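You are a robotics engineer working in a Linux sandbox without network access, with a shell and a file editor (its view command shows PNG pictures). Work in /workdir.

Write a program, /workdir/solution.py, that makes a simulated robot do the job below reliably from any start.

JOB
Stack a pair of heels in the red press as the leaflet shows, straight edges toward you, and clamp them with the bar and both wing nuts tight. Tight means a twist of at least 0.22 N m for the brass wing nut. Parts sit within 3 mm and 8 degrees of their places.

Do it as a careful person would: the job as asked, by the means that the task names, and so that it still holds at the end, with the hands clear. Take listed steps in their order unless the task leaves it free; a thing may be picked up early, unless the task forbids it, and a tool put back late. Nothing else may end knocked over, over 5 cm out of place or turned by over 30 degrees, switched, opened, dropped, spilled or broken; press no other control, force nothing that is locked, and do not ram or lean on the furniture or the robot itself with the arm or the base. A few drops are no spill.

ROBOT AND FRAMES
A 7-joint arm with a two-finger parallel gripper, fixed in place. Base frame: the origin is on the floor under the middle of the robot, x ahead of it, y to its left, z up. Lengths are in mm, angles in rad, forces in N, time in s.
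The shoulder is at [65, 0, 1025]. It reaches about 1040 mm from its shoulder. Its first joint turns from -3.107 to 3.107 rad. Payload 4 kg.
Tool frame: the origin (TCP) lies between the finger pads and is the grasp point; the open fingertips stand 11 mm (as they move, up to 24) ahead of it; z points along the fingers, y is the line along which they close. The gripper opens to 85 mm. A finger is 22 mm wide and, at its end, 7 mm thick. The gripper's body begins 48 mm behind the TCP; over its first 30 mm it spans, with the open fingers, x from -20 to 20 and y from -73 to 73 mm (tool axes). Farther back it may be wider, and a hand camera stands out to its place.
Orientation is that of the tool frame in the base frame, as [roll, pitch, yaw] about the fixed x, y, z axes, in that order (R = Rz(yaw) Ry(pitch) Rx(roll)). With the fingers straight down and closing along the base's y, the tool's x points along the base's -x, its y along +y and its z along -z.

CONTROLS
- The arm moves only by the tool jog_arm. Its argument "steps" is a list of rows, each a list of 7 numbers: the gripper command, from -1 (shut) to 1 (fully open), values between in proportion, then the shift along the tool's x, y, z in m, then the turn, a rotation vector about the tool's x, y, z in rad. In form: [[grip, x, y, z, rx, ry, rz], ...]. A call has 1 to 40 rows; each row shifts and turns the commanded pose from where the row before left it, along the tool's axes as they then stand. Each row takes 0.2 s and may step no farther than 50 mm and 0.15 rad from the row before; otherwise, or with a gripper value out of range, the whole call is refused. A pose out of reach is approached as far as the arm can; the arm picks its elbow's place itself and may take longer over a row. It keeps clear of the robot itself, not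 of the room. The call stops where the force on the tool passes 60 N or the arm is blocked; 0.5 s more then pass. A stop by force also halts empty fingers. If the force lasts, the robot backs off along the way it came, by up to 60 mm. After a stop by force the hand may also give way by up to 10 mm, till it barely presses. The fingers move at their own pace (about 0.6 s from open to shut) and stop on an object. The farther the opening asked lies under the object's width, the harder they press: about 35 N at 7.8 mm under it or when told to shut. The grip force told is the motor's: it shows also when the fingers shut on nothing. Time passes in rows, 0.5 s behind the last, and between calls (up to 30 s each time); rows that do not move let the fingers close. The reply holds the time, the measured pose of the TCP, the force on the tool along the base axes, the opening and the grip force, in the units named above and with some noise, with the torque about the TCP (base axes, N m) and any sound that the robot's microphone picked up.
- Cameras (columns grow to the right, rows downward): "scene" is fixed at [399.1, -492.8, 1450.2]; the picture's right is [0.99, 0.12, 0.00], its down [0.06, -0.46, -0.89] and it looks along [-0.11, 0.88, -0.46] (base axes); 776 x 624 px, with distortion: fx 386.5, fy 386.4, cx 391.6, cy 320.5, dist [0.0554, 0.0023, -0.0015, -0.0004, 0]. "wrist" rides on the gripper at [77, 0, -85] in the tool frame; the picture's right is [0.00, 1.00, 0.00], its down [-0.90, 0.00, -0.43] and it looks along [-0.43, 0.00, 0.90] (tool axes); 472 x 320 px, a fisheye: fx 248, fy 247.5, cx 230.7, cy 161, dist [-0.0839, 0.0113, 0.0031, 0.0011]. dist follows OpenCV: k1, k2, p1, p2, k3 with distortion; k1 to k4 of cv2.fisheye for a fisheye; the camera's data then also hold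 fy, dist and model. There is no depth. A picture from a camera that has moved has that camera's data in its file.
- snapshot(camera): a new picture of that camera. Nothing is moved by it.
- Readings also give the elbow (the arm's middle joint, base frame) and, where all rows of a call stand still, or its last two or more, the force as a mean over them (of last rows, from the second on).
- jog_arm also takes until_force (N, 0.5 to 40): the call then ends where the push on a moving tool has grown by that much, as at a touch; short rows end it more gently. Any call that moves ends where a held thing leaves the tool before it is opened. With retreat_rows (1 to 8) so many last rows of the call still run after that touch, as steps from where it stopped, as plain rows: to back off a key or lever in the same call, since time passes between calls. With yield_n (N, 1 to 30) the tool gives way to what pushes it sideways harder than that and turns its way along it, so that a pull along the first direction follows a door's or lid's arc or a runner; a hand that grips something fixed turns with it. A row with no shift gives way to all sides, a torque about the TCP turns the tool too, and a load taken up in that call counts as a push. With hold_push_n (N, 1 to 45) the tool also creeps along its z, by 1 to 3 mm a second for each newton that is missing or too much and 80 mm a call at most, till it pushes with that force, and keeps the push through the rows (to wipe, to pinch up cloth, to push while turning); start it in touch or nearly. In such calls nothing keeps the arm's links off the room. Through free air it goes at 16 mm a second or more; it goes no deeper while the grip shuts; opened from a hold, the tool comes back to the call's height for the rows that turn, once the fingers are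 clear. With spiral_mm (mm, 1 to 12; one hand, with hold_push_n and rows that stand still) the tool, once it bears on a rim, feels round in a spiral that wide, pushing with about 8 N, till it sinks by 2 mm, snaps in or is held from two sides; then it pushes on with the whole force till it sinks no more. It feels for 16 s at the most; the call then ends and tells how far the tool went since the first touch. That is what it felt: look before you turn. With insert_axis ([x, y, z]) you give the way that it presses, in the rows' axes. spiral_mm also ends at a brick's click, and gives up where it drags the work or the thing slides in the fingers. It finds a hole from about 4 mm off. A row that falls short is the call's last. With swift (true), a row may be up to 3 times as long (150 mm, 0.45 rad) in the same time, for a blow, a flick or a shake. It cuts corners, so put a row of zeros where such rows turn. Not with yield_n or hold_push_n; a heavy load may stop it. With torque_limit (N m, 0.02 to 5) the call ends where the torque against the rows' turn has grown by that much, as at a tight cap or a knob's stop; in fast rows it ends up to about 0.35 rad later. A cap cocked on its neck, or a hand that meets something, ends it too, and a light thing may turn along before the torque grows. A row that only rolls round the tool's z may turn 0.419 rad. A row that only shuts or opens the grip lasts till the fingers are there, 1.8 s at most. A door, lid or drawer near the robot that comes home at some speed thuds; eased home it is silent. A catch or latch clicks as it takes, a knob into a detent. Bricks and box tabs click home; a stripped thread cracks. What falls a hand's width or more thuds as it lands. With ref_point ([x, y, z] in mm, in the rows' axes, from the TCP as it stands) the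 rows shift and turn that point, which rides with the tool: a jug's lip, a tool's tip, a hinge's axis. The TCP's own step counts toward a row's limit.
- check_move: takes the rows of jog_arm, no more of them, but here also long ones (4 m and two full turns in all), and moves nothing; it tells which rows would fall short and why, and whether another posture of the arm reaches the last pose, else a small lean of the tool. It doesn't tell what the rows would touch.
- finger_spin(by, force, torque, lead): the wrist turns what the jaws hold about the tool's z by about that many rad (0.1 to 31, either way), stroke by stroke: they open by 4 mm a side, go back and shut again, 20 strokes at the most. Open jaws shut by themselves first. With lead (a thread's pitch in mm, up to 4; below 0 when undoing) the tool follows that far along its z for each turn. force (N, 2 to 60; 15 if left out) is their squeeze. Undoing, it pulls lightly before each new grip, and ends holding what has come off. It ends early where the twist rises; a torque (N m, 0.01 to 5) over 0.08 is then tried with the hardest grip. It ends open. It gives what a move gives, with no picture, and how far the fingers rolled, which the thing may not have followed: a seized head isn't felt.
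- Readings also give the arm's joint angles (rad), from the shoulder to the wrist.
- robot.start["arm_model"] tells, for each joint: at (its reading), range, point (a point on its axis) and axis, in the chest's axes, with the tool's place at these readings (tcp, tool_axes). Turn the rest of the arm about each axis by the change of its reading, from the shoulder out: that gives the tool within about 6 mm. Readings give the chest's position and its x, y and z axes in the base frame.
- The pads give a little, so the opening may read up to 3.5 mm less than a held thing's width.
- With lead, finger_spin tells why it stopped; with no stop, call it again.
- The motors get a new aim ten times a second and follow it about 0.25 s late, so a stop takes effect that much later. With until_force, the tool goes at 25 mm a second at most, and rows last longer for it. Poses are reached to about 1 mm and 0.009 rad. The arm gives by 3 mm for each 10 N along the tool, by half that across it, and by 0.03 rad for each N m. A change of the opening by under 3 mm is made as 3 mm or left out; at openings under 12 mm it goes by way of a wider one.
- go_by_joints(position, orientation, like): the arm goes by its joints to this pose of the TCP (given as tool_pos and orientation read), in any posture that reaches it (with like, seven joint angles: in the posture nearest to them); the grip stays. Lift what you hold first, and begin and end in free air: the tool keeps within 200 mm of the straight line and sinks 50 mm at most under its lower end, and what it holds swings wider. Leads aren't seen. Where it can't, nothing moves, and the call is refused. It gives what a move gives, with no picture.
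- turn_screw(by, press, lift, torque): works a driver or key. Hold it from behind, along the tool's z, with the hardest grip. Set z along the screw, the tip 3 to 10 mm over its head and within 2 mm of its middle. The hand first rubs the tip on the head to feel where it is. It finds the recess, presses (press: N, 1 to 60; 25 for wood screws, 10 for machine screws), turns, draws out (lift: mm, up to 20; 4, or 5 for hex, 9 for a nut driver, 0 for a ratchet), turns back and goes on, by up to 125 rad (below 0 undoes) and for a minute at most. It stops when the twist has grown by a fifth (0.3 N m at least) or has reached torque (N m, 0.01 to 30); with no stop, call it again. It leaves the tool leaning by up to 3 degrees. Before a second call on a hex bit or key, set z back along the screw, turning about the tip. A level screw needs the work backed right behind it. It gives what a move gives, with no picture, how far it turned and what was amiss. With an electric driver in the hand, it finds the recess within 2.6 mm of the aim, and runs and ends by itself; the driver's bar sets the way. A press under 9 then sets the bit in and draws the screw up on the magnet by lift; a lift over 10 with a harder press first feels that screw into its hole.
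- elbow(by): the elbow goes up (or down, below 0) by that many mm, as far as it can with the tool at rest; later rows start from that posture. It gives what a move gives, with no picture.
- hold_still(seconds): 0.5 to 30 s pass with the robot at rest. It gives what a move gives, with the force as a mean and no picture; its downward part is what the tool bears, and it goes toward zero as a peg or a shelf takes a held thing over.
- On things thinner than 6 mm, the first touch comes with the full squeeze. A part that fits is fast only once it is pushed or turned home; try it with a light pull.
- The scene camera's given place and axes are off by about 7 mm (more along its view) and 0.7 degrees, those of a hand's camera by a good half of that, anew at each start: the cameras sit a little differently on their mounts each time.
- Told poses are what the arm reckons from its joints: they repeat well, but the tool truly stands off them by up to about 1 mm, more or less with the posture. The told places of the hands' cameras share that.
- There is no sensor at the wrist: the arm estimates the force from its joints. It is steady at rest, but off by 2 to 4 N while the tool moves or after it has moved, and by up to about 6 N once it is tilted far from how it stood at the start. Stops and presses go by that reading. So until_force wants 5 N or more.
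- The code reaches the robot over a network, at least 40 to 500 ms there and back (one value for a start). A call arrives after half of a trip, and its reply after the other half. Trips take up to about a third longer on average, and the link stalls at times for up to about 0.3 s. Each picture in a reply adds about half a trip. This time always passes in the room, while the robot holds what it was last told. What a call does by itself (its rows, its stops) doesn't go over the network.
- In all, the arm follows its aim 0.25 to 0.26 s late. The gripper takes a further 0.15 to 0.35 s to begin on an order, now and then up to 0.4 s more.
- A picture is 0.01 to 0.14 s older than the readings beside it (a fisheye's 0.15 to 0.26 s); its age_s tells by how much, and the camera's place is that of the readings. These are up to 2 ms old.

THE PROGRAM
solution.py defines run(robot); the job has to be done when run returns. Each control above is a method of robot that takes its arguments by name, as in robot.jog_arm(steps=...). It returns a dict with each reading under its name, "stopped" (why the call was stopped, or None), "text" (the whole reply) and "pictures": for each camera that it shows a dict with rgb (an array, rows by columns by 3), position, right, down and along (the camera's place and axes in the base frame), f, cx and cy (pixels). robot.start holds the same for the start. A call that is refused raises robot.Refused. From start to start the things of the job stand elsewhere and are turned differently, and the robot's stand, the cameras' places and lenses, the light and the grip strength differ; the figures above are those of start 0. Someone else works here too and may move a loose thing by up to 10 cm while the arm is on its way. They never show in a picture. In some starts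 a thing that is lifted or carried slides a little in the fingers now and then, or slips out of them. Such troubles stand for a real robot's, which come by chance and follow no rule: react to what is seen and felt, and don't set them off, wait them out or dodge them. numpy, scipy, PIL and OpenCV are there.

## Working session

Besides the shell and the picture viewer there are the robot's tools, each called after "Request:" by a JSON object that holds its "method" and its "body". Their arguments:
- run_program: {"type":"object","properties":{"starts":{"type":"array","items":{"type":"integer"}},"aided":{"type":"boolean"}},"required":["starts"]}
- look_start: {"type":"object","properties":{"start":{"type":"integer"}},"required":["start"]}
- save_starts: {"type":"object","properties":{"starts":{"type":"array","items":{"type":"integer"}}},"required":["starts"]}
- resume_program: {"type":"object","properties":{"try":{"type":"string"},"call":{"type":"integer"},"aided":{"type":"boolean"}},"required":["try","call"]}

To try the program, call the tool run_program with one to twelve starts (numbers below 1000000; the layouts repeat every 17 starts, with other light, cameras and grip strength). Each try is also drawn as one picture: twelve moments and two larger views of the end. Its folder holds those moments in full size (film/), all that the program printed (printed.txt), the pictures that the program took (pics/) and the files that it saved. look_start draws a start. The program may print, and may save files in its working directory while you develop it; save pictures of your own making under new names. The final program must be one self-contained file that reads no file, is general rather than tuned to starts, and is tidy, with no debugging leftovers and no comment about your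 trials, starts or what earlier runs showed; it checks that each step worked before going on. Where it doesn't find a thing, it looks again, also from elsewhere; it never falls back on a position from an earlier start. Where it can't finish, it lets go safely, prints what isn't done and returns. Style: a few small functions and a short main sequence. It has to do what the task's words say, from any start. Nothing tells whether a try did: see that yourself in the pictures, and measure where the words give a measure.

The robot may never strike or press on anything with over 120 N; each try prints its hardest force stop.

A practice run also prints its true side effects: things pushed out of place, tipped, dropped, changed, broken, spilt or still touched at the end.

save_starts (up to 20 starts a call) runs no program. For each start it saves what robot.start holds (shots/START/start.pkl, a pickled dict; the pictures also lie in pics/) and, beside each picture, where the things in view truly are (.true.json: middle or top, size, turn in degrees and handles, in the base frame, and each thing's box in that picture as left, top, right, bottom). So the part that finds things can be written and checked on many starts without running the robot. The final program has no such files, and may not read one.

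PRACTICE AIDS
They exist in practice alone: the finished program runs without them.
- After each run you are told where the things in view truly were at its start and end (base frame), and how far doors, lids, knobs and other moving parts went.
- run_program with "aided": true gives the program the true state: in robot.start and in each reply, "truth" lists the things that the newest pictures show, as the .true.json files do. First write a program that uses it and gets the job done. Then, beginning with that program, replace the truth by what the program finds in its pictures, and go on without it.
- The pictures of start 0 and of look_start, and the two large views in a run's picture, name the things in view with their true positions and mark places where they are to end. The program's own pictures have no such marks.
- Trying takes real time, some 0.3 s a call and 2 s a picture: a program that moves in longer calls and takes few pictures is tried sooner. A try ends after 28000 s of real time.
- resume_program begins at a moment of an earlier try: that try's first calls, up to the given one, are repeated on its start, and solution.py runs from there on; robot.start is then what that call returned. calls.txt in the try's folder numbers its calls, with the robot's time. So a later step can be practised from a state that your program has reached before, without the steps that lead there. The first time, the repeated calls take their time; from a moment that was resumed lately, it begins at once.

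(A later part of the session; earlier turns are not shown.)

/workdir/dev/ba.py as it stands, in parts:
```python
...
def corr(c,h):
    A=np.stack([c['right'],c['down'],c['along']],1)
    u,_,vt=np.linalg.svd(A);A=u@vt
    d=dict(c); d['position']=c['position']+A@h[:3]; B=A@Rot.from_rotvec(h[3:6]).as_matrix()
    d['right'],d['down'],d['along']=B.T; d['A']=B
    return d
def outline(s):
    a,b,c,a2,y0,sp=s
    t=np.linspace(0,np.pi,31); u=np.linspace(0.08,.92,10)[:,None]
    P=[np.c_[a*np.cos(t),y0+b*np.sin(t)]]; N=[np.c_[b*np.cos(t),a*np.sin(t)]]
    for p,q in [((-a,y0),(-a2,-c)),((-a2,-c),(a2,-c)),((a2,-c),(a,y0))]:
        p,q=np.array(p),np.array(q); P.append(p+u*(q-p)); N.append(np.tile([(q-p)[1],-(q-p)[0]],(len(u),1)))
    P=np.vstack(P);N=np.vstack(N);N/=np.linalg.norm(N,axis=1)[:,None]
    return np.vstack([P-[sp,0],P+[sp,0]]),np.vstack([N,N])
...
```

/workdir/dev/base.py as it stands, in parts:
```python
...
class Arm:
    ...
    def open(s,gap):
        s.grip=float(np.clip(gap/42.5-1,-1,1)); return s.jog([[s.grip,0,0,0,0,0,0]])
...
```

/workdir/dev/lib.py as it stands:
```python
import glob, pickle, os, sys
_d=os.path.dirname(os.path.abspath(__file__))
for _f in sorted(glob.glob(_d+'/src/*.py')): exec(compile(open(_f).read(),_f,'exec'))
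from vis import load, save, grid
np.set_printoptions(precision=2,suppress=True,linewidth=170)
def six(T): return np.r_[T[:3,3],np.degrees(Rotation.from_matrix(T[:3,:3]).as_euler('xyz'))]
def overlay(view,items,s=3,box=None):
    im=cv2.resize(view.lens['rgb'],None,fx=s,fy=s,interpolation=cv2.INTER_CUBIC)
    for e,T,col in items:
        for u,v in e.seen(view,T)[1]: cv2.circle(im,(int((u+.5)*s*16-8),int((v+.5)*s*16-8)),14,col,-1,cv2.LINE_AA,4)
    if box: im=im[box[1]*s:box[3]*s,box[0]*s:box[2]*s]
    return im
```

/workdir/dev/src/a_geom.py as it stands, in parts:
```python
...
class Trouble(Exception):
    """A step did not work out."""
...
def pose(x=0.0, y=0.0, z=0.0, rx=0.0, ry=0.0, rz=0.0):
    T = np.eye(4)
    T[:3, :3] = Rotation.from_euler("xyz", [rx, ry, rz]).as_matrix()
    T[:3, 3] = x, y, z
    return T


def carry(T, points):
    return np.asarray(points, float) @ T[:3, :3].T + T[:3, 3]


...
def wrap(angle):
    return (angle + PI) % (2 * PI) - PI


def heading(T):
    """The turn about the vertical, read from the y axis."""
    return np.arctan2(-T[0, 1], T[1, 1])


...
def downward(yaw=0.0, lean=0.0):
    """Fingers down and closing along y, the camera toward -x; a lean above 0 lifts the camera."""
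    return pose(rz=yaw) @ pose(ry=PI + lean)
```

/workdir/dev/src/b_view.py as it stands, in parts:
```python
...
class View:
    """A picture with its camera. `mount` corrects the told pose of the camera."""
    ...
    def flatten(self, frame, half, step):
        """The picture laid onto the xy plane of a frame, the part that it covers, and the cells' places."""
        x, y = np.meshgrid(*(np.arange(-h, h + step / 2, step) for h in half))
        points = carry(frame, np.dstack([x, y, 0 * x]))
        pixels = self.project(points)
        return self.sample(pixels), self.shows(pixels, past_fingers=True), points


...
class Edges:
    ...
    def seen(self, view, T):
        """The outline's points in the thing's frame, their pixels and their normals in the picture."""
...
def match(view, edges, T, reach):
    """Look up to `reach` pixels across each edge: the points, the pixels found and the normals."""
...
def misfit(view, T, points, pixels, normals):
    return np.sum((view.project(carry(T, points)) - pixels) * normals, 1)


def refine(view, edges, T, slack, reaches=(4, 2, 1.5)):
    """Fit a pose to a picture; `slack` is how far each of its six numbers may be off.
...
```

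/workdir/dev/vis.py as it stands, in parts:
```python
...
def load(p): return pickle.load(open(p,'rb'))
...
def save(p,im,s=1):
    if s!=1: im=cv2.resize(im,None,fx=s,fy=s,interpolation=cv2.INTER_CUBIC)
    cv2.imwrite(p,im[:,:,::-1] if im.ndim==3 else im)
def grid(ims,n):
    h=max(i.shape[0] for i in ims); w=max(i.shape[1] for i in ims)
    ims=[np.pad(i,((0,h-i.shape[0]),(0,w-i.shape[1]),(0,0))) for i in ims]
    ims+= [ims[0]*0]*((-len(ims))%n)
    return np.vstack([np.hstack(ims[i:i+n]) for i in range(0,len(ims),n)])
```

View /tmp/a.png

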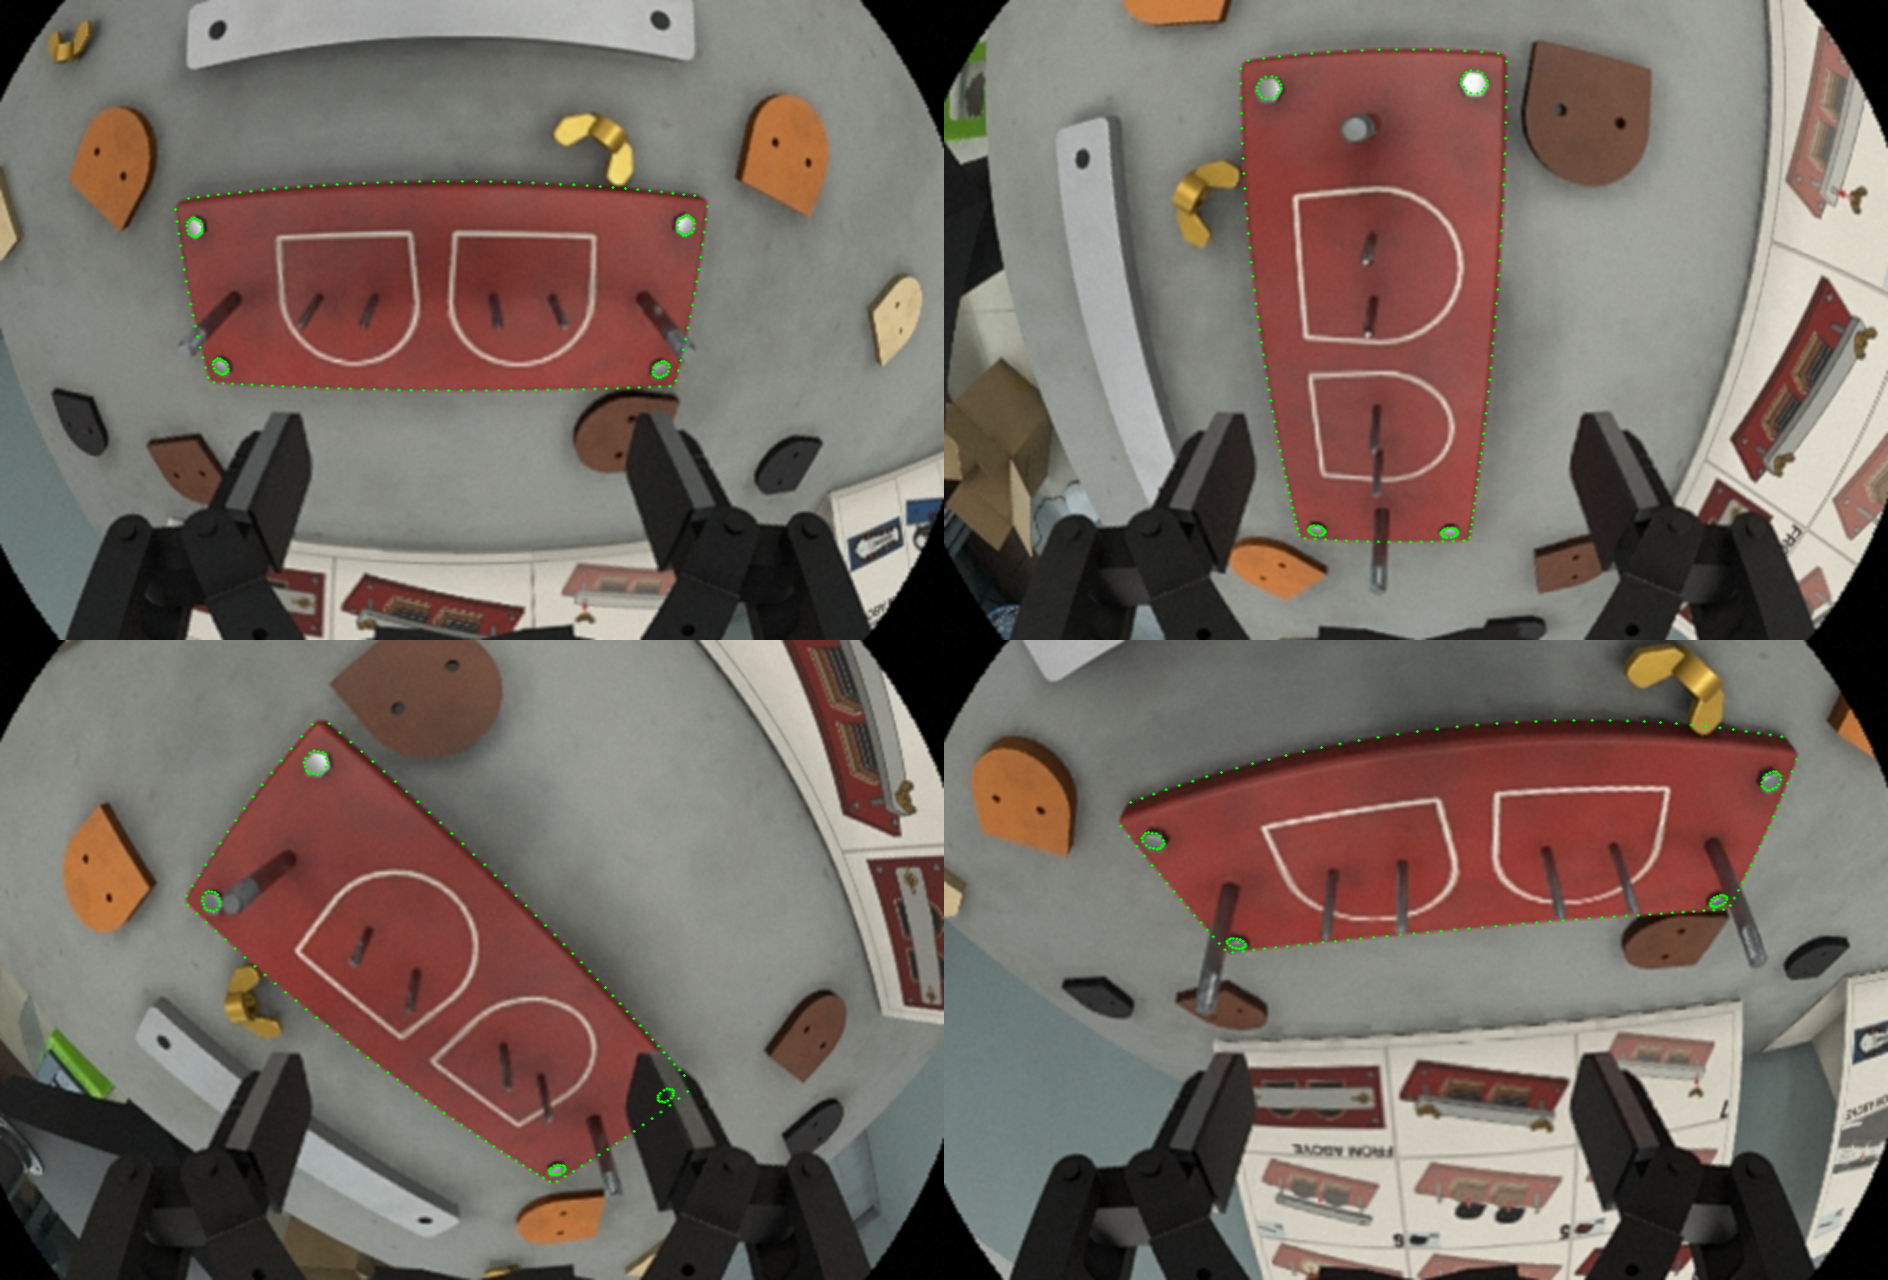

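```bash
cd /workdir/dev; cat > fitlib.py <<'E'
from lib import *
def hexa(cx,cy,r,n=6): return [(cx+r*np.cos(a),cy+r*np.sin(a)) for a in PI/6+np.arange(n)*2*PI/n]
def add(es):
    e=es[0]
    for x in es[1:]: e=e+x
    return e
def fitp(make,p,V,Ts,reaches=(3,2,1.5,1.5),free=None):
    n=len(p); Ts=list(Ts); k=0 if free is None else 6
    for reach in reaches:
        e=make(p); idx=[];fs=[]
        for v,T in zip(V,Ts):
            pts,px,nn=match(v,e,T,reach); allp=e.seen(v,T)[0]
            i=np.array([np.argmin(np.abs(allp-q).sum(1)) for q in pts],int); idx.append(i); fs.append((px,nn))
        p0=np.r_[p,np.zeros(k*len(V))]
        def TT(p): return [T@pose(*p[n+6*j:n+6*j+6]*free) for j,T in enumerate(Ts)] if k else Ts
        def F(p):
            e=make(p[:n])
            return np.concatenate([misfit(v,T,e.seen(v,T)[0][i],*f) for v,T,i,f in zip(V,TT(p),idx,fs)]+[(p-p0)*.05])
        r=least_squares(F,p0,loss='cauchy',f_scale=.3,max_nfev=30); p=r.x[:n]; Ts=TT(r.x)
    print(p,np.median(abs(r.fun)),len(r.fun)); return p,Ts
E
cat > g3.py <<'E'
from fitlib import *
import ba
cs,qs,s=pickle.load(open('views14.pkl','rb'))
V=[View(c) for c in cs]; Ts=[pose(*q[:3],rz=q[3])@pose(y=.6) for q in qs]
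def bolts(p): return add([rim(hexa(sx*p[0],sy*p[1]+p[4],p[2]),p[3],(0,-1,0),spacing=2.2) for sx in(-1,1) for sy in (-1,1)])
def plate(p): return rim([(p[0],-p[1]+p[4]),(p[0],p[1]+p[4]),(-p[0],p[1]+p[4]),(-p[0],-p[1]+p[4])],p[2],(0,1,0),p[3],spacing=6.1)
pb,_=fitp(bolts,[112,37,4.6,2.5,0],V[:14],Ts[:14])
pp,_=fitp(plate,[124,49.3,-1,10,0],V[:14],Ts[:14])
e=bolts(pb)+plate(pp)
for v,T in zip(V,Ts):
    T2,q=refine(v,e,T,[3,3,3,0,0,.05]); T3,q3=refine(v,bolts(pb),T,[3,3,3,0,0,.05]);print(six(inv(T)@T2),round(q,2),six(inv(T)@T3),round(q3,2))
x=np.load('x14.npy'); D='../runs/006_start14/'
def dee(a,a2,c,y0=2): return [(a*np.cos(t),y0+a*np.sin(t)) for t in np.linspace(0,PI,25)]+[(-a2,-c),(a2,-c)]
def lift(p):
    e=rim(dee(*p[:4]),0,depth=8,spacing=4.1)
    return e+add([rim(hexa(s*p[4],0,p[5],12),0,(.33,.33,.33)) for s in(-1,1)])
ims=[]
for name,a,idx in (('cream',30,0),('orange',28.5,1),('brown',27,1),('black',25.5,1)):
    c=[ba.corr(load(D+name+str(i)+'.pkl'),x[:6]) for i in (0,1,2)]; t=[t for t in c[1]['truth'] if name in t['name']]
    t=min(t,key=lambda t:np.hypot(*(t['centre'][:2]-c[2]['tool_pos'][:2])))
    T=pose(*t['centre'][:2],746.9,rz=np.radians(t['yaw']))@pose(y=-(a-25)/2)
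    V=[View(i) for i in c]
    p,TT=fitp(lift,[a,a-2,27,2,13,2.3],V,[T]*3,reaches=(5,3,2,1.5),free=np.array([1,1,0,0,0,.02]))
    ims+=[overlay(v,[(lift(p),T,(0,255,0))],4,(160,40,310,270)) for v,T in zip(V,TT)][::2]
save('/tmp/a.png',grid(ims,4))
E
python3 g3.py
```

```text
[110.993  36.998   5.116   3.116  -0.02 ] 0.1619664214530984 636
[124.932  49.858  -2.215   6.895   0.101] 0.14036822180707662 1487
[-0.117 -0.031  0.103  0.     0.     0.115] 0.96 [-0.063  0.09  -0.103  0.     0.     0.09 ] 1.0
[-0.263  0.053  0.1    0.     0.     0.039] 0.97 [-0.247 -0.004  0.033  0.     0.     0.023] 1.0
[-0.01  -0.098  0.094  0.     0.    -0.012] 0.93 [-0.129  0.115 -0.242  0.     0.    -0.011] 0.98
[ 0.059  0.035 -0.136  0.     0.     0.028] 0.96 [ 0.003  0.028 -0.396  0.     0.     0.026] 0.94
[0.25  0.075 0.116 0.    0.    0.036] 0.97 [ 0.152 -0.005  0.151  0.     0.    -0.025] 1.0
[ 0.193 -0.225 -0.402  0.     0.     0.025] 0.83 [ 0.004 -0.183 -0.088  0.     0.     0.013] 0.73
[0.271 0.067 0.024 0.    0.    0.045] 0.85 [ 0.09  -0.006  0.267  0.     0.     0.064] 0.88
[ 0.353 -0.019  0.19   0.     0.    -0.053] 0.83 [ 0.195 -0.055  0.208  0.     0.    -0.015] 0.83
[-0.006 -0.057 -0.035  0.     0.    -0.008] 0.83 [-0.049  0.052  0.133  0.     0.     0.   ] 0.67
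[-0.124  0.007  0.072  0.     0.    -0.005] 0.97 [-0.083  0.02   0.027  0.     0.     0.012] 1.0
[-0.168 -0.066 -0.011  0.     0.    -0.03 ] 0.97 [-0.184  0.066  0.084  0.     0.     0.011] 1.0
[ 0.105  0.079  0.075  0.     0.    -0.001] 0.96 [0.061 0.051 0.272 0.    0.    0.042] 1.0
[ 0.085  0.062 -0.064  0.     0.     0.014] 0.93 [ 0.009  0.069  0.061  0.     0.    -0.006] 0.94
[-0.033 -0.068  0.14   0.     0.    -0.001] 0.94 [-0.012  0.001 -0.405  0.     0.    -0.042] 0.96
[-0.707 -1.763  1.461  0.     0.     0.084] 0.69 [ 0.37   0.503 -0.594  0.     0.     0.028] 0.69
[-0.008 -0.687  0.173  0.     0.    -0.012] 0.69 [ 0.041 -0.08   0.08   0.     0.    -0.039] 0.83
[ 0.342 -1.012  0.516  0.     0.    -0.07 ] 0.69 [-0.189  0.329 -0.227  0.     0.    -0.118] 0.67
[-0.033 -1.848  1.454  0.     0.    -0.107] 0.69 [ 0.351  1.586 -1.464  0.     0.    -0.036] 0.62
[29.812 27.928 26.963  2.106 12.955  2.375] 0.1189276860254295 248
[28.235 26.309 26.913  2.16  12.923  2.383] 0.09860682556262726 248Traceback (most recent call last):
  File "/workdir/dev/g3.py", line 23, in <module>
    p,TT=fitp(lift,[a,a-2,27,2,13,2.3],V,[T]*3,reaches=(5,3,2,1.5),free=np.array([1,1,0,0,0,.02]))
         ~~~~^^^^^^^^^^^^^^^^^^^^^^^^^^^^^^^^^^^^^^^^^^^^^^^^^^^^^^^^^^^^^^^^^^^^^^^^^^^^^^^^^^^^^
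  File "/workdir/dev/fitlib.py", line 19, in fitp
    r=least_squares(F,p0,loss='cauchy',f_scale=.3,max_nfev=30); p=r.x[:n]; Ts=TT(r.x)
    return func(*args, **kwargs)
    result = trf(vector_fun.fun, vector_fun.jac, x0, f0, J0, lb, ub, ftol, xtol,
                 gtol, max_nfev, x_scale, loss_function, tr_solver,
                 tr_options.copy(), verbose, callback=callback_wrapped)
    return trf_no_bounds(
        fun, jac, x0, f0, J0, ftol, xtol, gtol, max_nfev, x_scale,
        loss_function, tr_solver, tr_options, verbose, callback=callback)
    f_new = fun(x_new)
    self._update_fun()
    ~~~~~~~~~~~~~~~~^^
    self.f = self.fun_wrapped(xp_copy(self.x))
             ~~~~~~~~~~~~~~~~^^^^^^^^^^^^^^^^^
    return np.atleast_1d(self.fun(x))
                         ~~~~~~~~^^^
    return self.f(x, *self.args, **self.kwargs)
           ~~~~~~^^^^^^^^^^^^^^^^^^^^^^^^^^^^^^
  File "/workdir/dev/fitlib.py", line 18, in F
    return np.concatenate([misfit(v,T,e.seen(v,T)[0][i],*f) for v,T,i,f in zip(V,TT(p),idx,fs)]+[(p-p0)*.05])
                                      ~~~~~~~~~~~~~~^^^
IndexError: index 62 is out of bounds for axis 0 with size 62
```

View /tmp/a.png

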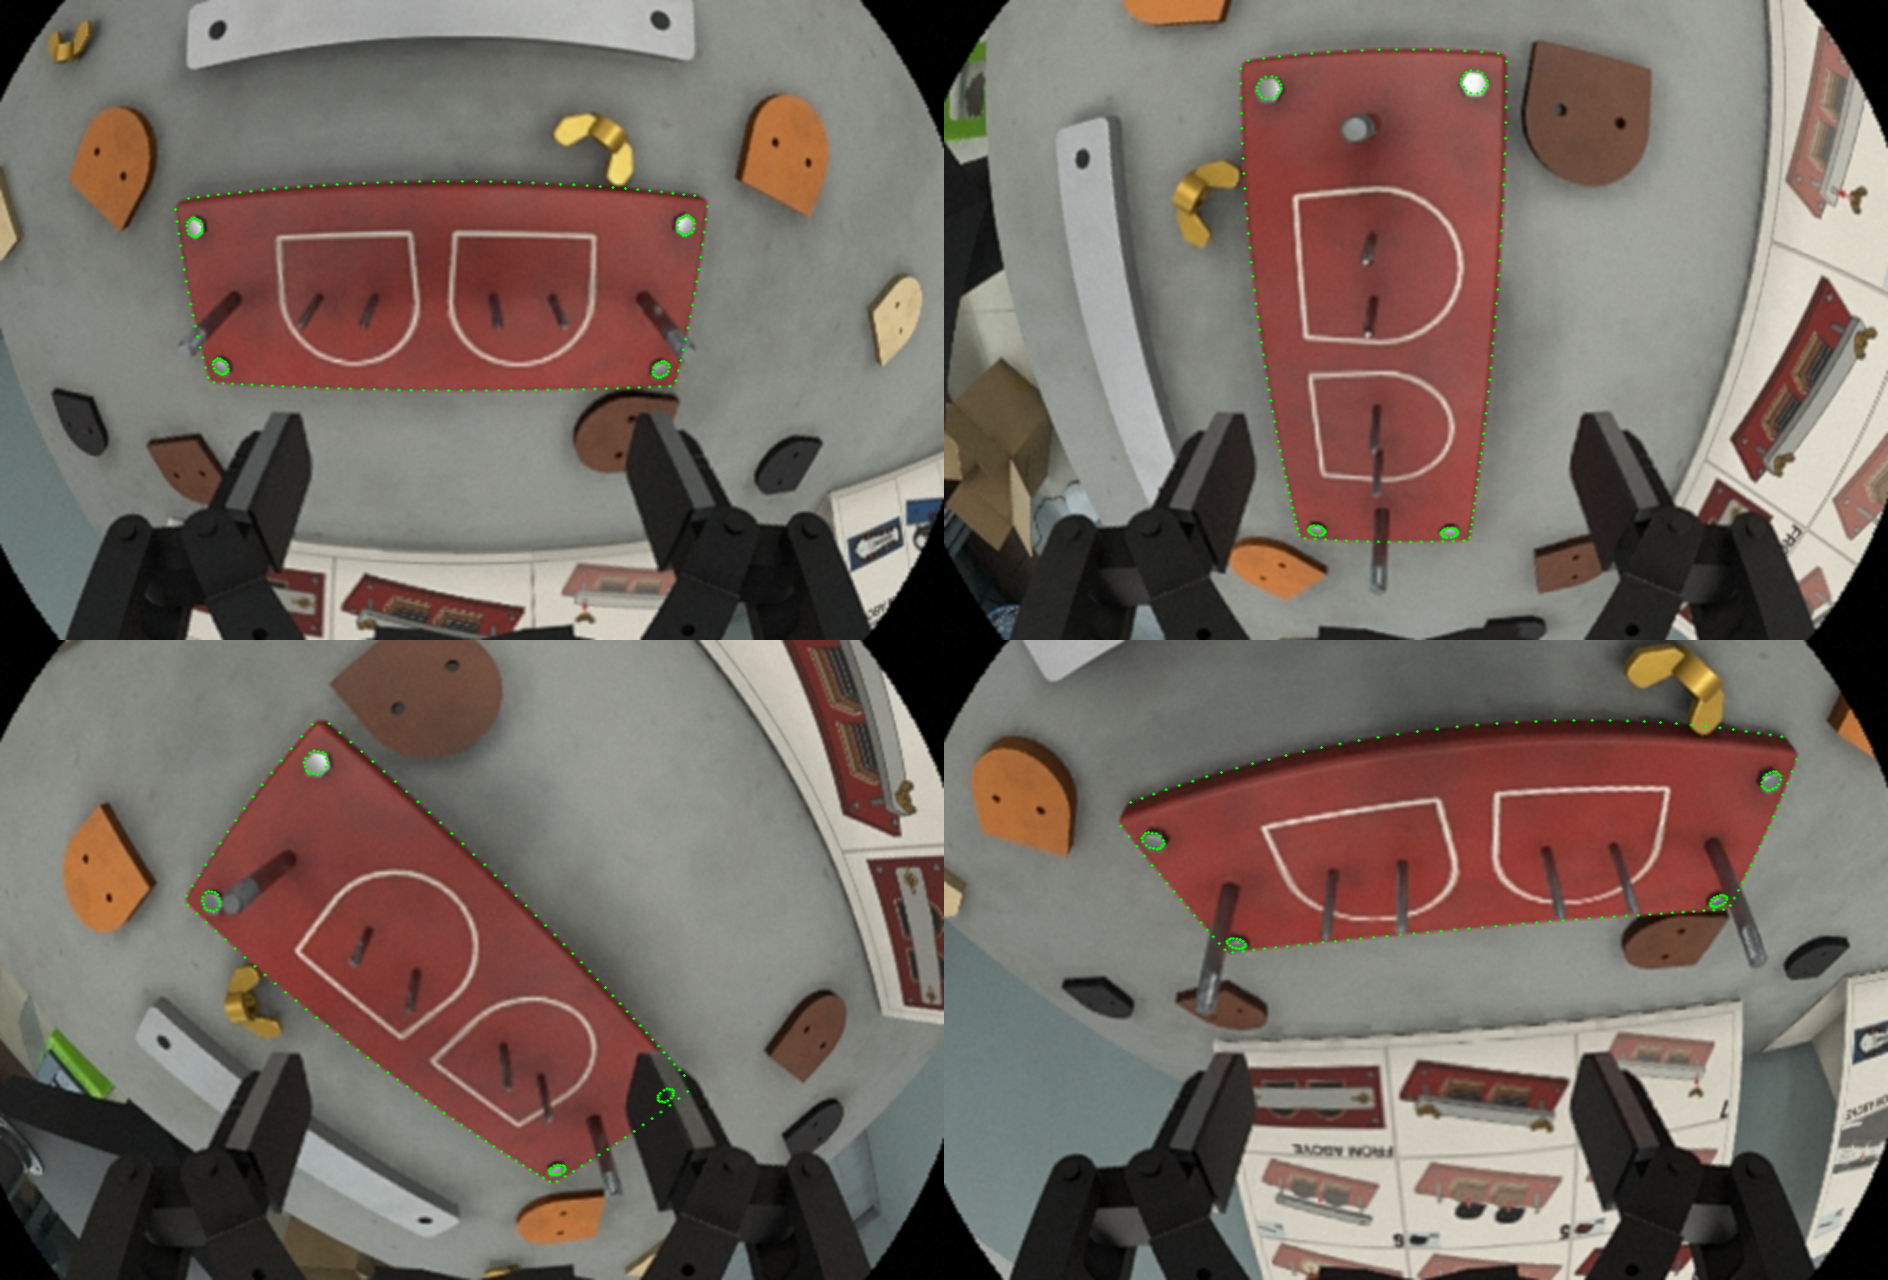

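```bash
cd /workdir/dev; cat > src/c_model.py <<'E'

# ---------------------------------------------------------------- the things

PLATE, LIFT, BAR = 12.0, 8.0, 12.0        # thicknesses
HEEL_X, STUD_X = 39.0, 96.0               # where heels and studs stand on the plate
PIN_TOP, STUD_TOP = 31.0, 52.0
LAYERS = {"cream": 30.0, "orange": 28.5, "brown": 27.0, "black": 25.5}   # radii, lowest lift first


def box(x, y):
    return np.array([(x, -y), (x, y), (-x, y), (-x, -y)], float)


def circle(x, y, radius, count=12):
    angles = PI / 6 + np.arange(count) * 2 * PI / count
    return np.c_[x + radius * np.cos(angles), y + radius * np.sin(angles)]


def heel(radius, grown=0.0):
    """The outline of a lift: the origin between its holes, the straight edge toward -y."""
    angles, corner = np.linspace(0, PI, 25), 0.936 * radius + grown
    back = np.c_[np.cos(angles), np.sin(angles)] * (radius + grown) + [0, 2]
    return np.vstack([back, [(-corner, -27 - grown), (corner, -27 - grown)]])


def join(edges):
    return sum(edges[1:], edges[0])


BRIGHTER, GREENER = np.full(3, 1 / 3), np.array([0, 1.0, 0])
PLATE_EDGES = join([rim(box(124.9, 49.9), -2.2, GREENER, 7, spacing=6)]
                   + [rim(circle(x, y, 5.1, 6), 3.1, -GREENER, spacing=2) for x, y in box(111, 37)])
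PRINT_EDGES = join([rim(heel(30, 1.7 + side) + [x, 0], 0, -side * GREENER, spacing=5)
                    for x in (-HEEL_X, HEEL_X) for side in (-1, 1)])


def lift_edges(kind):
    return join([rim(heel(LAYERS[kind]), LIFT, depth=LIFT, spacing=4)]
                + [rim(circle(x, 0, 2.4), LIFT, BRIGHTER) for x in (-13, 13)])


BAR_EDGES = join([rim(box(113, 17), BAR, depth=BAR, spacing=6)]
                 + [rim(circle(x, 0, 4.6, 16), BAR, BRIGHTER) for x in (-STUD_X, STUD_X)])

E
cat > src/d_hand.py <<'E'

# ---------------------------------------------------------------- the arm

SHOULDER, WRIST = np.array([60.0, 0, 1025]), 310.0      # the wrist lies this far behind the TCP
CAMERA = np.array([76.6, 0, -85])


def fingertip(gap):
    """How far the fingertips stand ahead of the TCP."""
    return np.interp(gap, [0, 21, 38, 51, 60, 70, 85], [24.2, 24.4, 22.8, 20.9, 18.9, 16.2, 11.1])


def bearing(T):
    return np.arctan2(T[1, 3] - SHOULDER[1], T[0, 3] - SHOULDER[0])


def wrist_turn(T):
    """About where the last joint stands at this pose: 0 with the camera away from the robot."""
    return wrap(heading(T) - bearing(T) - PI)


def in_reach(T):
    stretch = np.linalg.norm(carry(T, [0, 0, -WRIST]) - SHOULDER)
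    return 265 < stretch < 715 and abs(wrist_turn(T)) < 2.85


def looking_at(point, distance, yaw, lean=0.0):
    """The tool pose that has a point in the open upper part of the hand camera's picture."""
    T = downward(yaw, lean)
    T[:3, 3] = point - carry(T, CAMERA + distance * np.array([-0.2, 0, 0.98]))
    return T


class Hand:
    """The robot's tool. `aim` is the commanded pose and `pose` the measured one."""

    def __init__(self, robot):
        self.robot, self.mount = robot, np.eye(4)
        self.read(robot.start)
        self.opening = min(self.gap, 85.0)
        self.offset = robot.start["pictures"]["wrist"]["position"] - carry(self.pose, CAMERA)

    def read(self, reply):
        self.reply, self.gap = reply, reply["finger_gap"]
        self.aim = self.pose = pose(*reply["tool_pos"], *reply["orientation"])

    def look(self):
        return View(self.robot.snapshot(camera="wrist")["pictures"]["wrist"], self.offset, self.mount)

    def path(self, goal, pace, spin=0.14):
        """Poses from the aim to a goal, turning the way round that the last joint allows."""
        start, joint = self.aim, self.reply["joint angles"][6]
        turn = wrap(heading(goal) - heading(start))
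        if abs(turn) > 0.4:
            turn = (wrist_turn(goal) - joint - wrap(wrist_turn(start) - joint)
                    + wrap(bearing(goal) - bearing(start)))
        tilts = [Rotation.from_matrix((pose(rz=-heading(T)) @ T)[:3, :3]) for T in (start, goal)]
        tilt, shift = (tilts[0].inv() * tilts[1]).as_rotvec(), (goal - start)[:3, 3]
        count = int(max(np.linalg.norm(shift) / pace, (abs(turn) + np.linalg.norm(tilt)) / spin)) + 1
        poses = []
        for s in np.arange(1, count + 1) / count:
            T = pose(*start[:3, 3] + s * shift, rz=heading(start) + s * turn)
            T[:3, :3] = T[:3, :3] @ (tilts[0] * Rotation.from_rotvec(s * tilt)).as_matrix()
            poses.append(T)
        return poses

    def rows(self, poses):
        steps = [inv(A) @ B for A, B in zip([self.aim, *poses], poses)]
        return [np.r_[self.opening / 42.5 - 1, S[:3, 3] / 1000,
                      Rotation.from_matrix(S[:3, :3]).as_rotvec()].tolist() for S in steps]

    def follow(self, poses, **options):
        """Runs through poses; tells why the arm stopped short, if it did."""
        for i in range(0, len(poses), 40):
            part = poses[i:i + 40]
            self.read(self.robot.jog_arm(steps=self.rows(part), **options))
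            if self.reply["stopped"]:
                return self.reply["stopped"]
            if np.linalg.norm((self.pose - part[-1])[:3, 3]) < 4:
                self.aim = part[-1]
        return None

    def go(self, *goals, pace=40):
        for goal in goals:
            stopped = self.follow(self.path(goal, pace))
            if stopped or np.linalg.norm((self.pose - goal)[:3, 3]) > 6:
                raise Trouble(f"the arm did not get there ({stopped or 'out of reach'})")

    def feel(self, goal, force=6, pace=2):
        """Moves gently toward a goal; true if it touched something on the way."""
        return bool(self.follow(self.path(goal, pace), until_force=force))

    def grip(self, opening):
        self.opening = float(np.clip(opening, 0, 85))
        self.follow([self.aim])

    def unwind(self, goal):
        """Goes to a pose high over the bench with the elbow up and the wrist in mid range."""
        like = [bearing(goal), 0.6, 0, 1.35, 0, 1.2, wrist_turn(goal)]
        try:
            self.read(self.robot.go_by_joints(
                position=goal[:3, 3].tolist(), like=np.array(like).tolist(),
                orientation=Rotation.from_matrix(goal[:3, :3]).as_euler("xyz").tolist()))
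        except self.robot.Refused:
            pass
        self.go(goal)

E
cat > src/e_press.py <<'E'

# ---------------------------------------------------------------- finding the press

def stencil(outline, step, margin):
    """A kernel that gives the mean inside an outline less the mean of a band around it."""
    size = int((np.hypot(*outline.T).max() + margin) / step) + 2
    inside = np.zeros((2 * size + 1,) * 2, np.uint8)
    cv2.fillPoly(inside, [np.round((outline / step + size) * 16).astype(np.int32)], 1, shift=4)
    band = (ndimage.distance_transform_edt(1 - inside) * step <= margin) & (inside == 0)
    return (inside / inside.sum() - band / band.sum()).astype(np.float32)


def spots(likeness, outline, points, margin, turns, least):
    """Where an outline fits a map of likeness: (score, pose) pairs, the best first."""
    step = np.linalg.norm(points[0, 1] - points[0, 0])
    scores = np.array([cv2.filter2D(likeness.astype(np.float32), -1,
                                    stencil(outline @ pose(rz=turn)[:2, :2].T, step, margin),
                                    borderType=cv2.BORDER_CONSTANT) for turn in turns])
    best, zero = scores.max(0), np.arctan2(*(points[0, 1] - points[0, 0])[1::-1])
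    peaks = np.argwhere((best == ndimage.maximum_filter(best, int(30 / step))) & (best > least))
    found = [(best[i, j], pose(*points[i, j], rz=zero + turns[scores[:, i, j].argmax()])) for i, j in peaks]
    return sorted(found, key=lambda spot: -spot[0])


def red_plates(view, heights):
    """Red rectangles of the plate's size in a picture, turned to face the robot."""
    found = []
    for z in heights:
        rgb, seen, points = view.flatten(pose(400, 0, z), (600, 900), 6)
        red, green, blue = np.moveaxis(np.log(rgb + 4), -1, 0)
        likeness = np.clip((red - green - 1.5 * abs(green - blue) - 0.15) / 0.25, 0, 1) * seen
        found += spots(likeness, box(125, 50), points, 20, np.arange(0, PI, PI / 36), 0.35)
    found = [T for _, T in sorted(found, key=lambda spot: -spot[0])]
    return [T @ pose(rz=PI * (np.cos(heading(T) + PI / 2 - bearing(T)) < 0)) for T in found]


def see_press(view, guesses):
    """The pose of the empty press, if one of the guesses holds."""
    for guess in guesses:
        T, _ = refine(view, PLATE_EDGES, guess, [10, 10, 15, 0, 0, 0.1], (9, 6, 3))
        for turn in (0, PI):
            press, share = refine(view, PLATE_EDGES + PRINT_EDGES, T @ pose(rz=turn), [3, 3, 5, 0, 0, 0.03])
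            if share > 0.65:
                return press
    return None


def find_press(hand):
    """Looks from above at whatever might be the press, and then all round."""
    pictures = hand.robot.start["pictures"]
    level = hand.pose[2, 3] - 300
    leads = [T[:3, 3] for name in ("scene", "wrist")
             for T in red_plates(View(pictures[name]), [level - 30, level + 30])[:2]]
    leads += [SHOULDER + [520 * np.cos(a), 520 * np.sin(a), level - SHOULDER[2]] for a in (0.7, 0, -0.7, 1.4)]
    for lead in leads:
        goal = looking_at([*lead[:2], level], 400, bearing(pose(*lead)) + PI, 0.2)
        if in_reach(goal):
            hand.unwind(goal)
            view = hand.look()
            press = see_press(view, red_plates(view, level + np.arange(-90, 91, 20))[:4])
            if press is not None:
                return press
    raise Trouble("the red press was not found")


def calibrate(hand, press):
    """Looks at the press from all sides to learn how the hand camera sits; gives the press's pose."""
    views, edges = [], PLATE_EDGES + PRINT_EDGES
    for turn, lean in ((0, 0.45), (-1.3, 0), (-2.5, 0), (-1.3, 0.4), (1.3, 0.4), (2.5, 0), (1.3, 0), (0, 0)):
        hand.go(looking_at(press[:3, 3], 230, bearing(press) + PI + turn, lean))
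        view = hand.look()
        seen = see_press(view, [press])
        if seen is not None:
            views.append((view, match(view, edges, seen, 1.5)))
    if len(views) < 5:
        raise Trouble("the press is not seen well enough")

    def errors(x):
        for view, _ in views:
            view.pose = view.told @ pose(*x[:6])
        return np.concatenate([misfit(view, press @ pose(*x[6:9], rz=x[9]), *found) for view, found in views])

    x = least_squares(errors, np.zeros(10), loss="soft_l1", x_scale="jac").x
    hand.mount = pose(*x[:6])
    return press @ pose(*x[6:9], rz=x[9])

E
cat > t1.py <<'E'
from lib import *
import time
for s in range(17):
    d=load(f'../shots/{s}/start.pkl'); t=time.time(); level=d['tool_pos'][2]-300
    print(s,level,[[six(T)[[0,1,2,5]].round().tolist() for T in red_plates(View(d['pictures'][n]),[level-30,level+30])[:2]] for n in('scene','wrist')],round(time.time()-t,1))
E
python3 t1.py
```

```text
0 739.5 [[[436.0, 492.0, 710.0, -45.0], [430.0, 414.0, 770.0, -45.0]], [[424.0, 480.0, 710.0, -55.0], [454.0, 438.0, 710.0, -55.0]]] 0.6
1 788.5 [[[436.0, 348.0, 758.0, -45.0], [424.0, 258.0, 818.0, -45.0]], [[430.0, 372.0, 758.0, -45.0], [418.0, 330.0, 818.0, -50.0]]] 0.6
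2 716.6 [[[376.0, 510.0, 687.0, -45.0], [376.0, 510.0, 747.0, -45.0]], [[364.0, 498.0, 747.0, -45.0], [370.0, 498.0, 747.0, -45.0]]] 0.6
3 754.9000000000001 [[[418.0, 330.0, 725.0, -45.0], [418.0, 258.0, 785.0, -45.0]], [[406.0, 330.0, 725.0, -45.0], [376.0, 336.0, 785.0, -40.0]]] 0.6
4 804.4000000000001 [[[400.0, 294.0, 774.0, -45.0], [400.0, 210.0, 834.0, -50.0]], [[382.0, 330.0, 774.0, -45.0], [376.0, 336.0, 774.0, -45.0]]] 0.6
5 719.9 [[[292.0, 438.0, 750.0, -45.0], [286.0, 528.0, 690.0, -45.0]], [[292.0, 438.0, 750.0, -45.0], [328.0, 450.0, 690.0, -45.0]]] 0.6
6 722.8 [[[430.0, 306.0, 753.0, -45.0], [484.0, 252.0, 693.0, -45.0]], [[460.0, 258.0, 753.0, -50.0], [442.0, 282.0, 753.0, -50.0]]] 0.6
7 756.3 [[[412.0, 522.0, 726.0, -45.0], [406.0, 402.0, 786.0, -45.0]], [[418.0, 474.0, 726.0, -45.0], [358.0, 474.0, 786.0, -50.0]]] 0.6
8 777.2 [[[466.0, 90.0, 747.0, -90.0], [460.0, 18.0, 807.0, -90.0]], []] 0.6
9 735.2 [[[382.0, 414.0, 765.0, -45.0], [400.0, 534.0, 705.0, -45.0]], [[400.0, 450.0, 765.0, -45.0], [406.0, 450.0, 765.0, -45.0]]] 0.6
10 801.5 [[[472.0, 282.0, 772.0, -45.0], [466.0, 288.0, 772.0, -45.0]], [[442.0, 324.0, 772.0, -45.0], [436.0, 330.0, 772.0, -45.0]]] 0.6
11 724.0999999999999 [[[346.0, 450.0, 754.0, -45.0], [346.0, 540.0, 694.0, -45.0]], [[364.0, 444.0, 754.0, -45.0], [358.0, 486.0, 694.0, -45.0]]] 0.6
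12 781.9000000000001 [[[382.0, 408.0, 752.0, -45.0], [388.0, 408.0, 752.0, -45.0]], [[394.0, 402.0, 752.0, -45.0], [388.0, 366.0, 812.0, -50.0]]] 0.6
13 704.3 [[[544.0, 90.0, 734.0, -90.0], [586.0, 174.0, 674.0, -95.0]], [[514.0, 66.0, 734.0, -90.0], [532.0, 168.0, 674.0, -100.0]]] 0.6
14 765.5 [[[448.0, 366.0, 736.0, -45.0], [412.0, 390.0, 796.0, -50.0]], [[442.0, 372.0, 736.0, -45.0], [424.0, 372.0, 796.0, -50.0]]] 0.6
15 704.5 [[[394.0, 462.0, 734.0, -45.0], [382.0, 450.0, 674.0, -45.0]], [[460.0, 498.0, 674.0, -65.0], [454.0, 510.0, 674.0, -65.0]]] 0.6
16 717.0 [[[382.0, 390.0, 747.0, -45.0], [382.0, 474.0, 687.0, -45.0]], [[406.0, 408.0, 747.0, -45.0], [454.0, 390.0, 687.0, -45.0]]] 0.6
```

```bash
cd /workdir/dev; python3 - <<'E'
s=open('src/e_press.py').read()
s=s.replace("""    level = hand.pose[2, 3] - 300
""","""    level = 750.0     # a first guess of a workbench's height
""").replace("red_plates(View(pictures[name]), [level - 30, level + 30])[:2]","red_plates(View(pictures[name]), [level])[:2]").replace("level + np.arange(-90, 91, 20)","level + np.arange(-80, 81, 20)")
open('src/e_press.py','w').write(s)
E
cat > dbg.py <<'E'

# ---- development only
import pickle
np.set_printoptions(precision=2,suppress=True,linewidth=170)
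def six(T): return np.r_[T[:3,3],np.degrees(Rotation.from_matrix(T[:3,:3]).as_euler('xyz'))]
def rep(n,h):
    r=h.reply; print(n,r['t'],six(h.pose),'F',r['wrist_force'],r['torque'],'gap',r['finger_gap'],r['finger_force'],(r['stopped'] or '')[:70],[l for l in r['text'].split('\n') if 'ound' in l and 'stopped' not in l])
_look=Hand.look; _n=[0]
def _lk(self):
    import sys
    v=_look(self); _n[0]+=1; who=sys._getframe(1).f_code.co_name
    pickle.dump(dict(pic=v.lens,offset=self.offset,mount=self.mount,pose=self.pose,gap=self.gap,t=self.reply['t'],who=who),open(f'v{_n[0]:03d}_{who}.pkl','wb'))
    return v
Hand.look=_lk
E
cat > e6.py <<'E'
def run(robot):
    hand=Hand(robot)
    p=find_press(hand); print(six(p),hand.reply['joint angles'],hand.reply['t'])
    press=calibrate(hand,p); print(six(press),six(hand.mount),hand.offset,hand.reply['joint angles'],hand.reply['t'])
    pickle.dump(press,open('press.pkl','wb'))
    for x,y in ((-160,-90),(-160,110),(160,110),(160,-90)):
        g=looking_at(carry(press,[x,y,-12]),360,heading(press)-PI/2,0.2)
        for k in range(20):
            if in_reach(g): break
            g[:2,3]*=0.98
        hand.go(g); hand.look(); print(k,hand.reply['joint angles'])
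E
cat > mk.sh <<'E'
#!/bin/sh
cd /workdir/dev; cat src/*.py "$@" > ../solution.py; python3 -m py_compile ../solution.py
E
chmod +x mk.sh; ./mk.sh dbg.py e6.py
```

```text
(no output)
```

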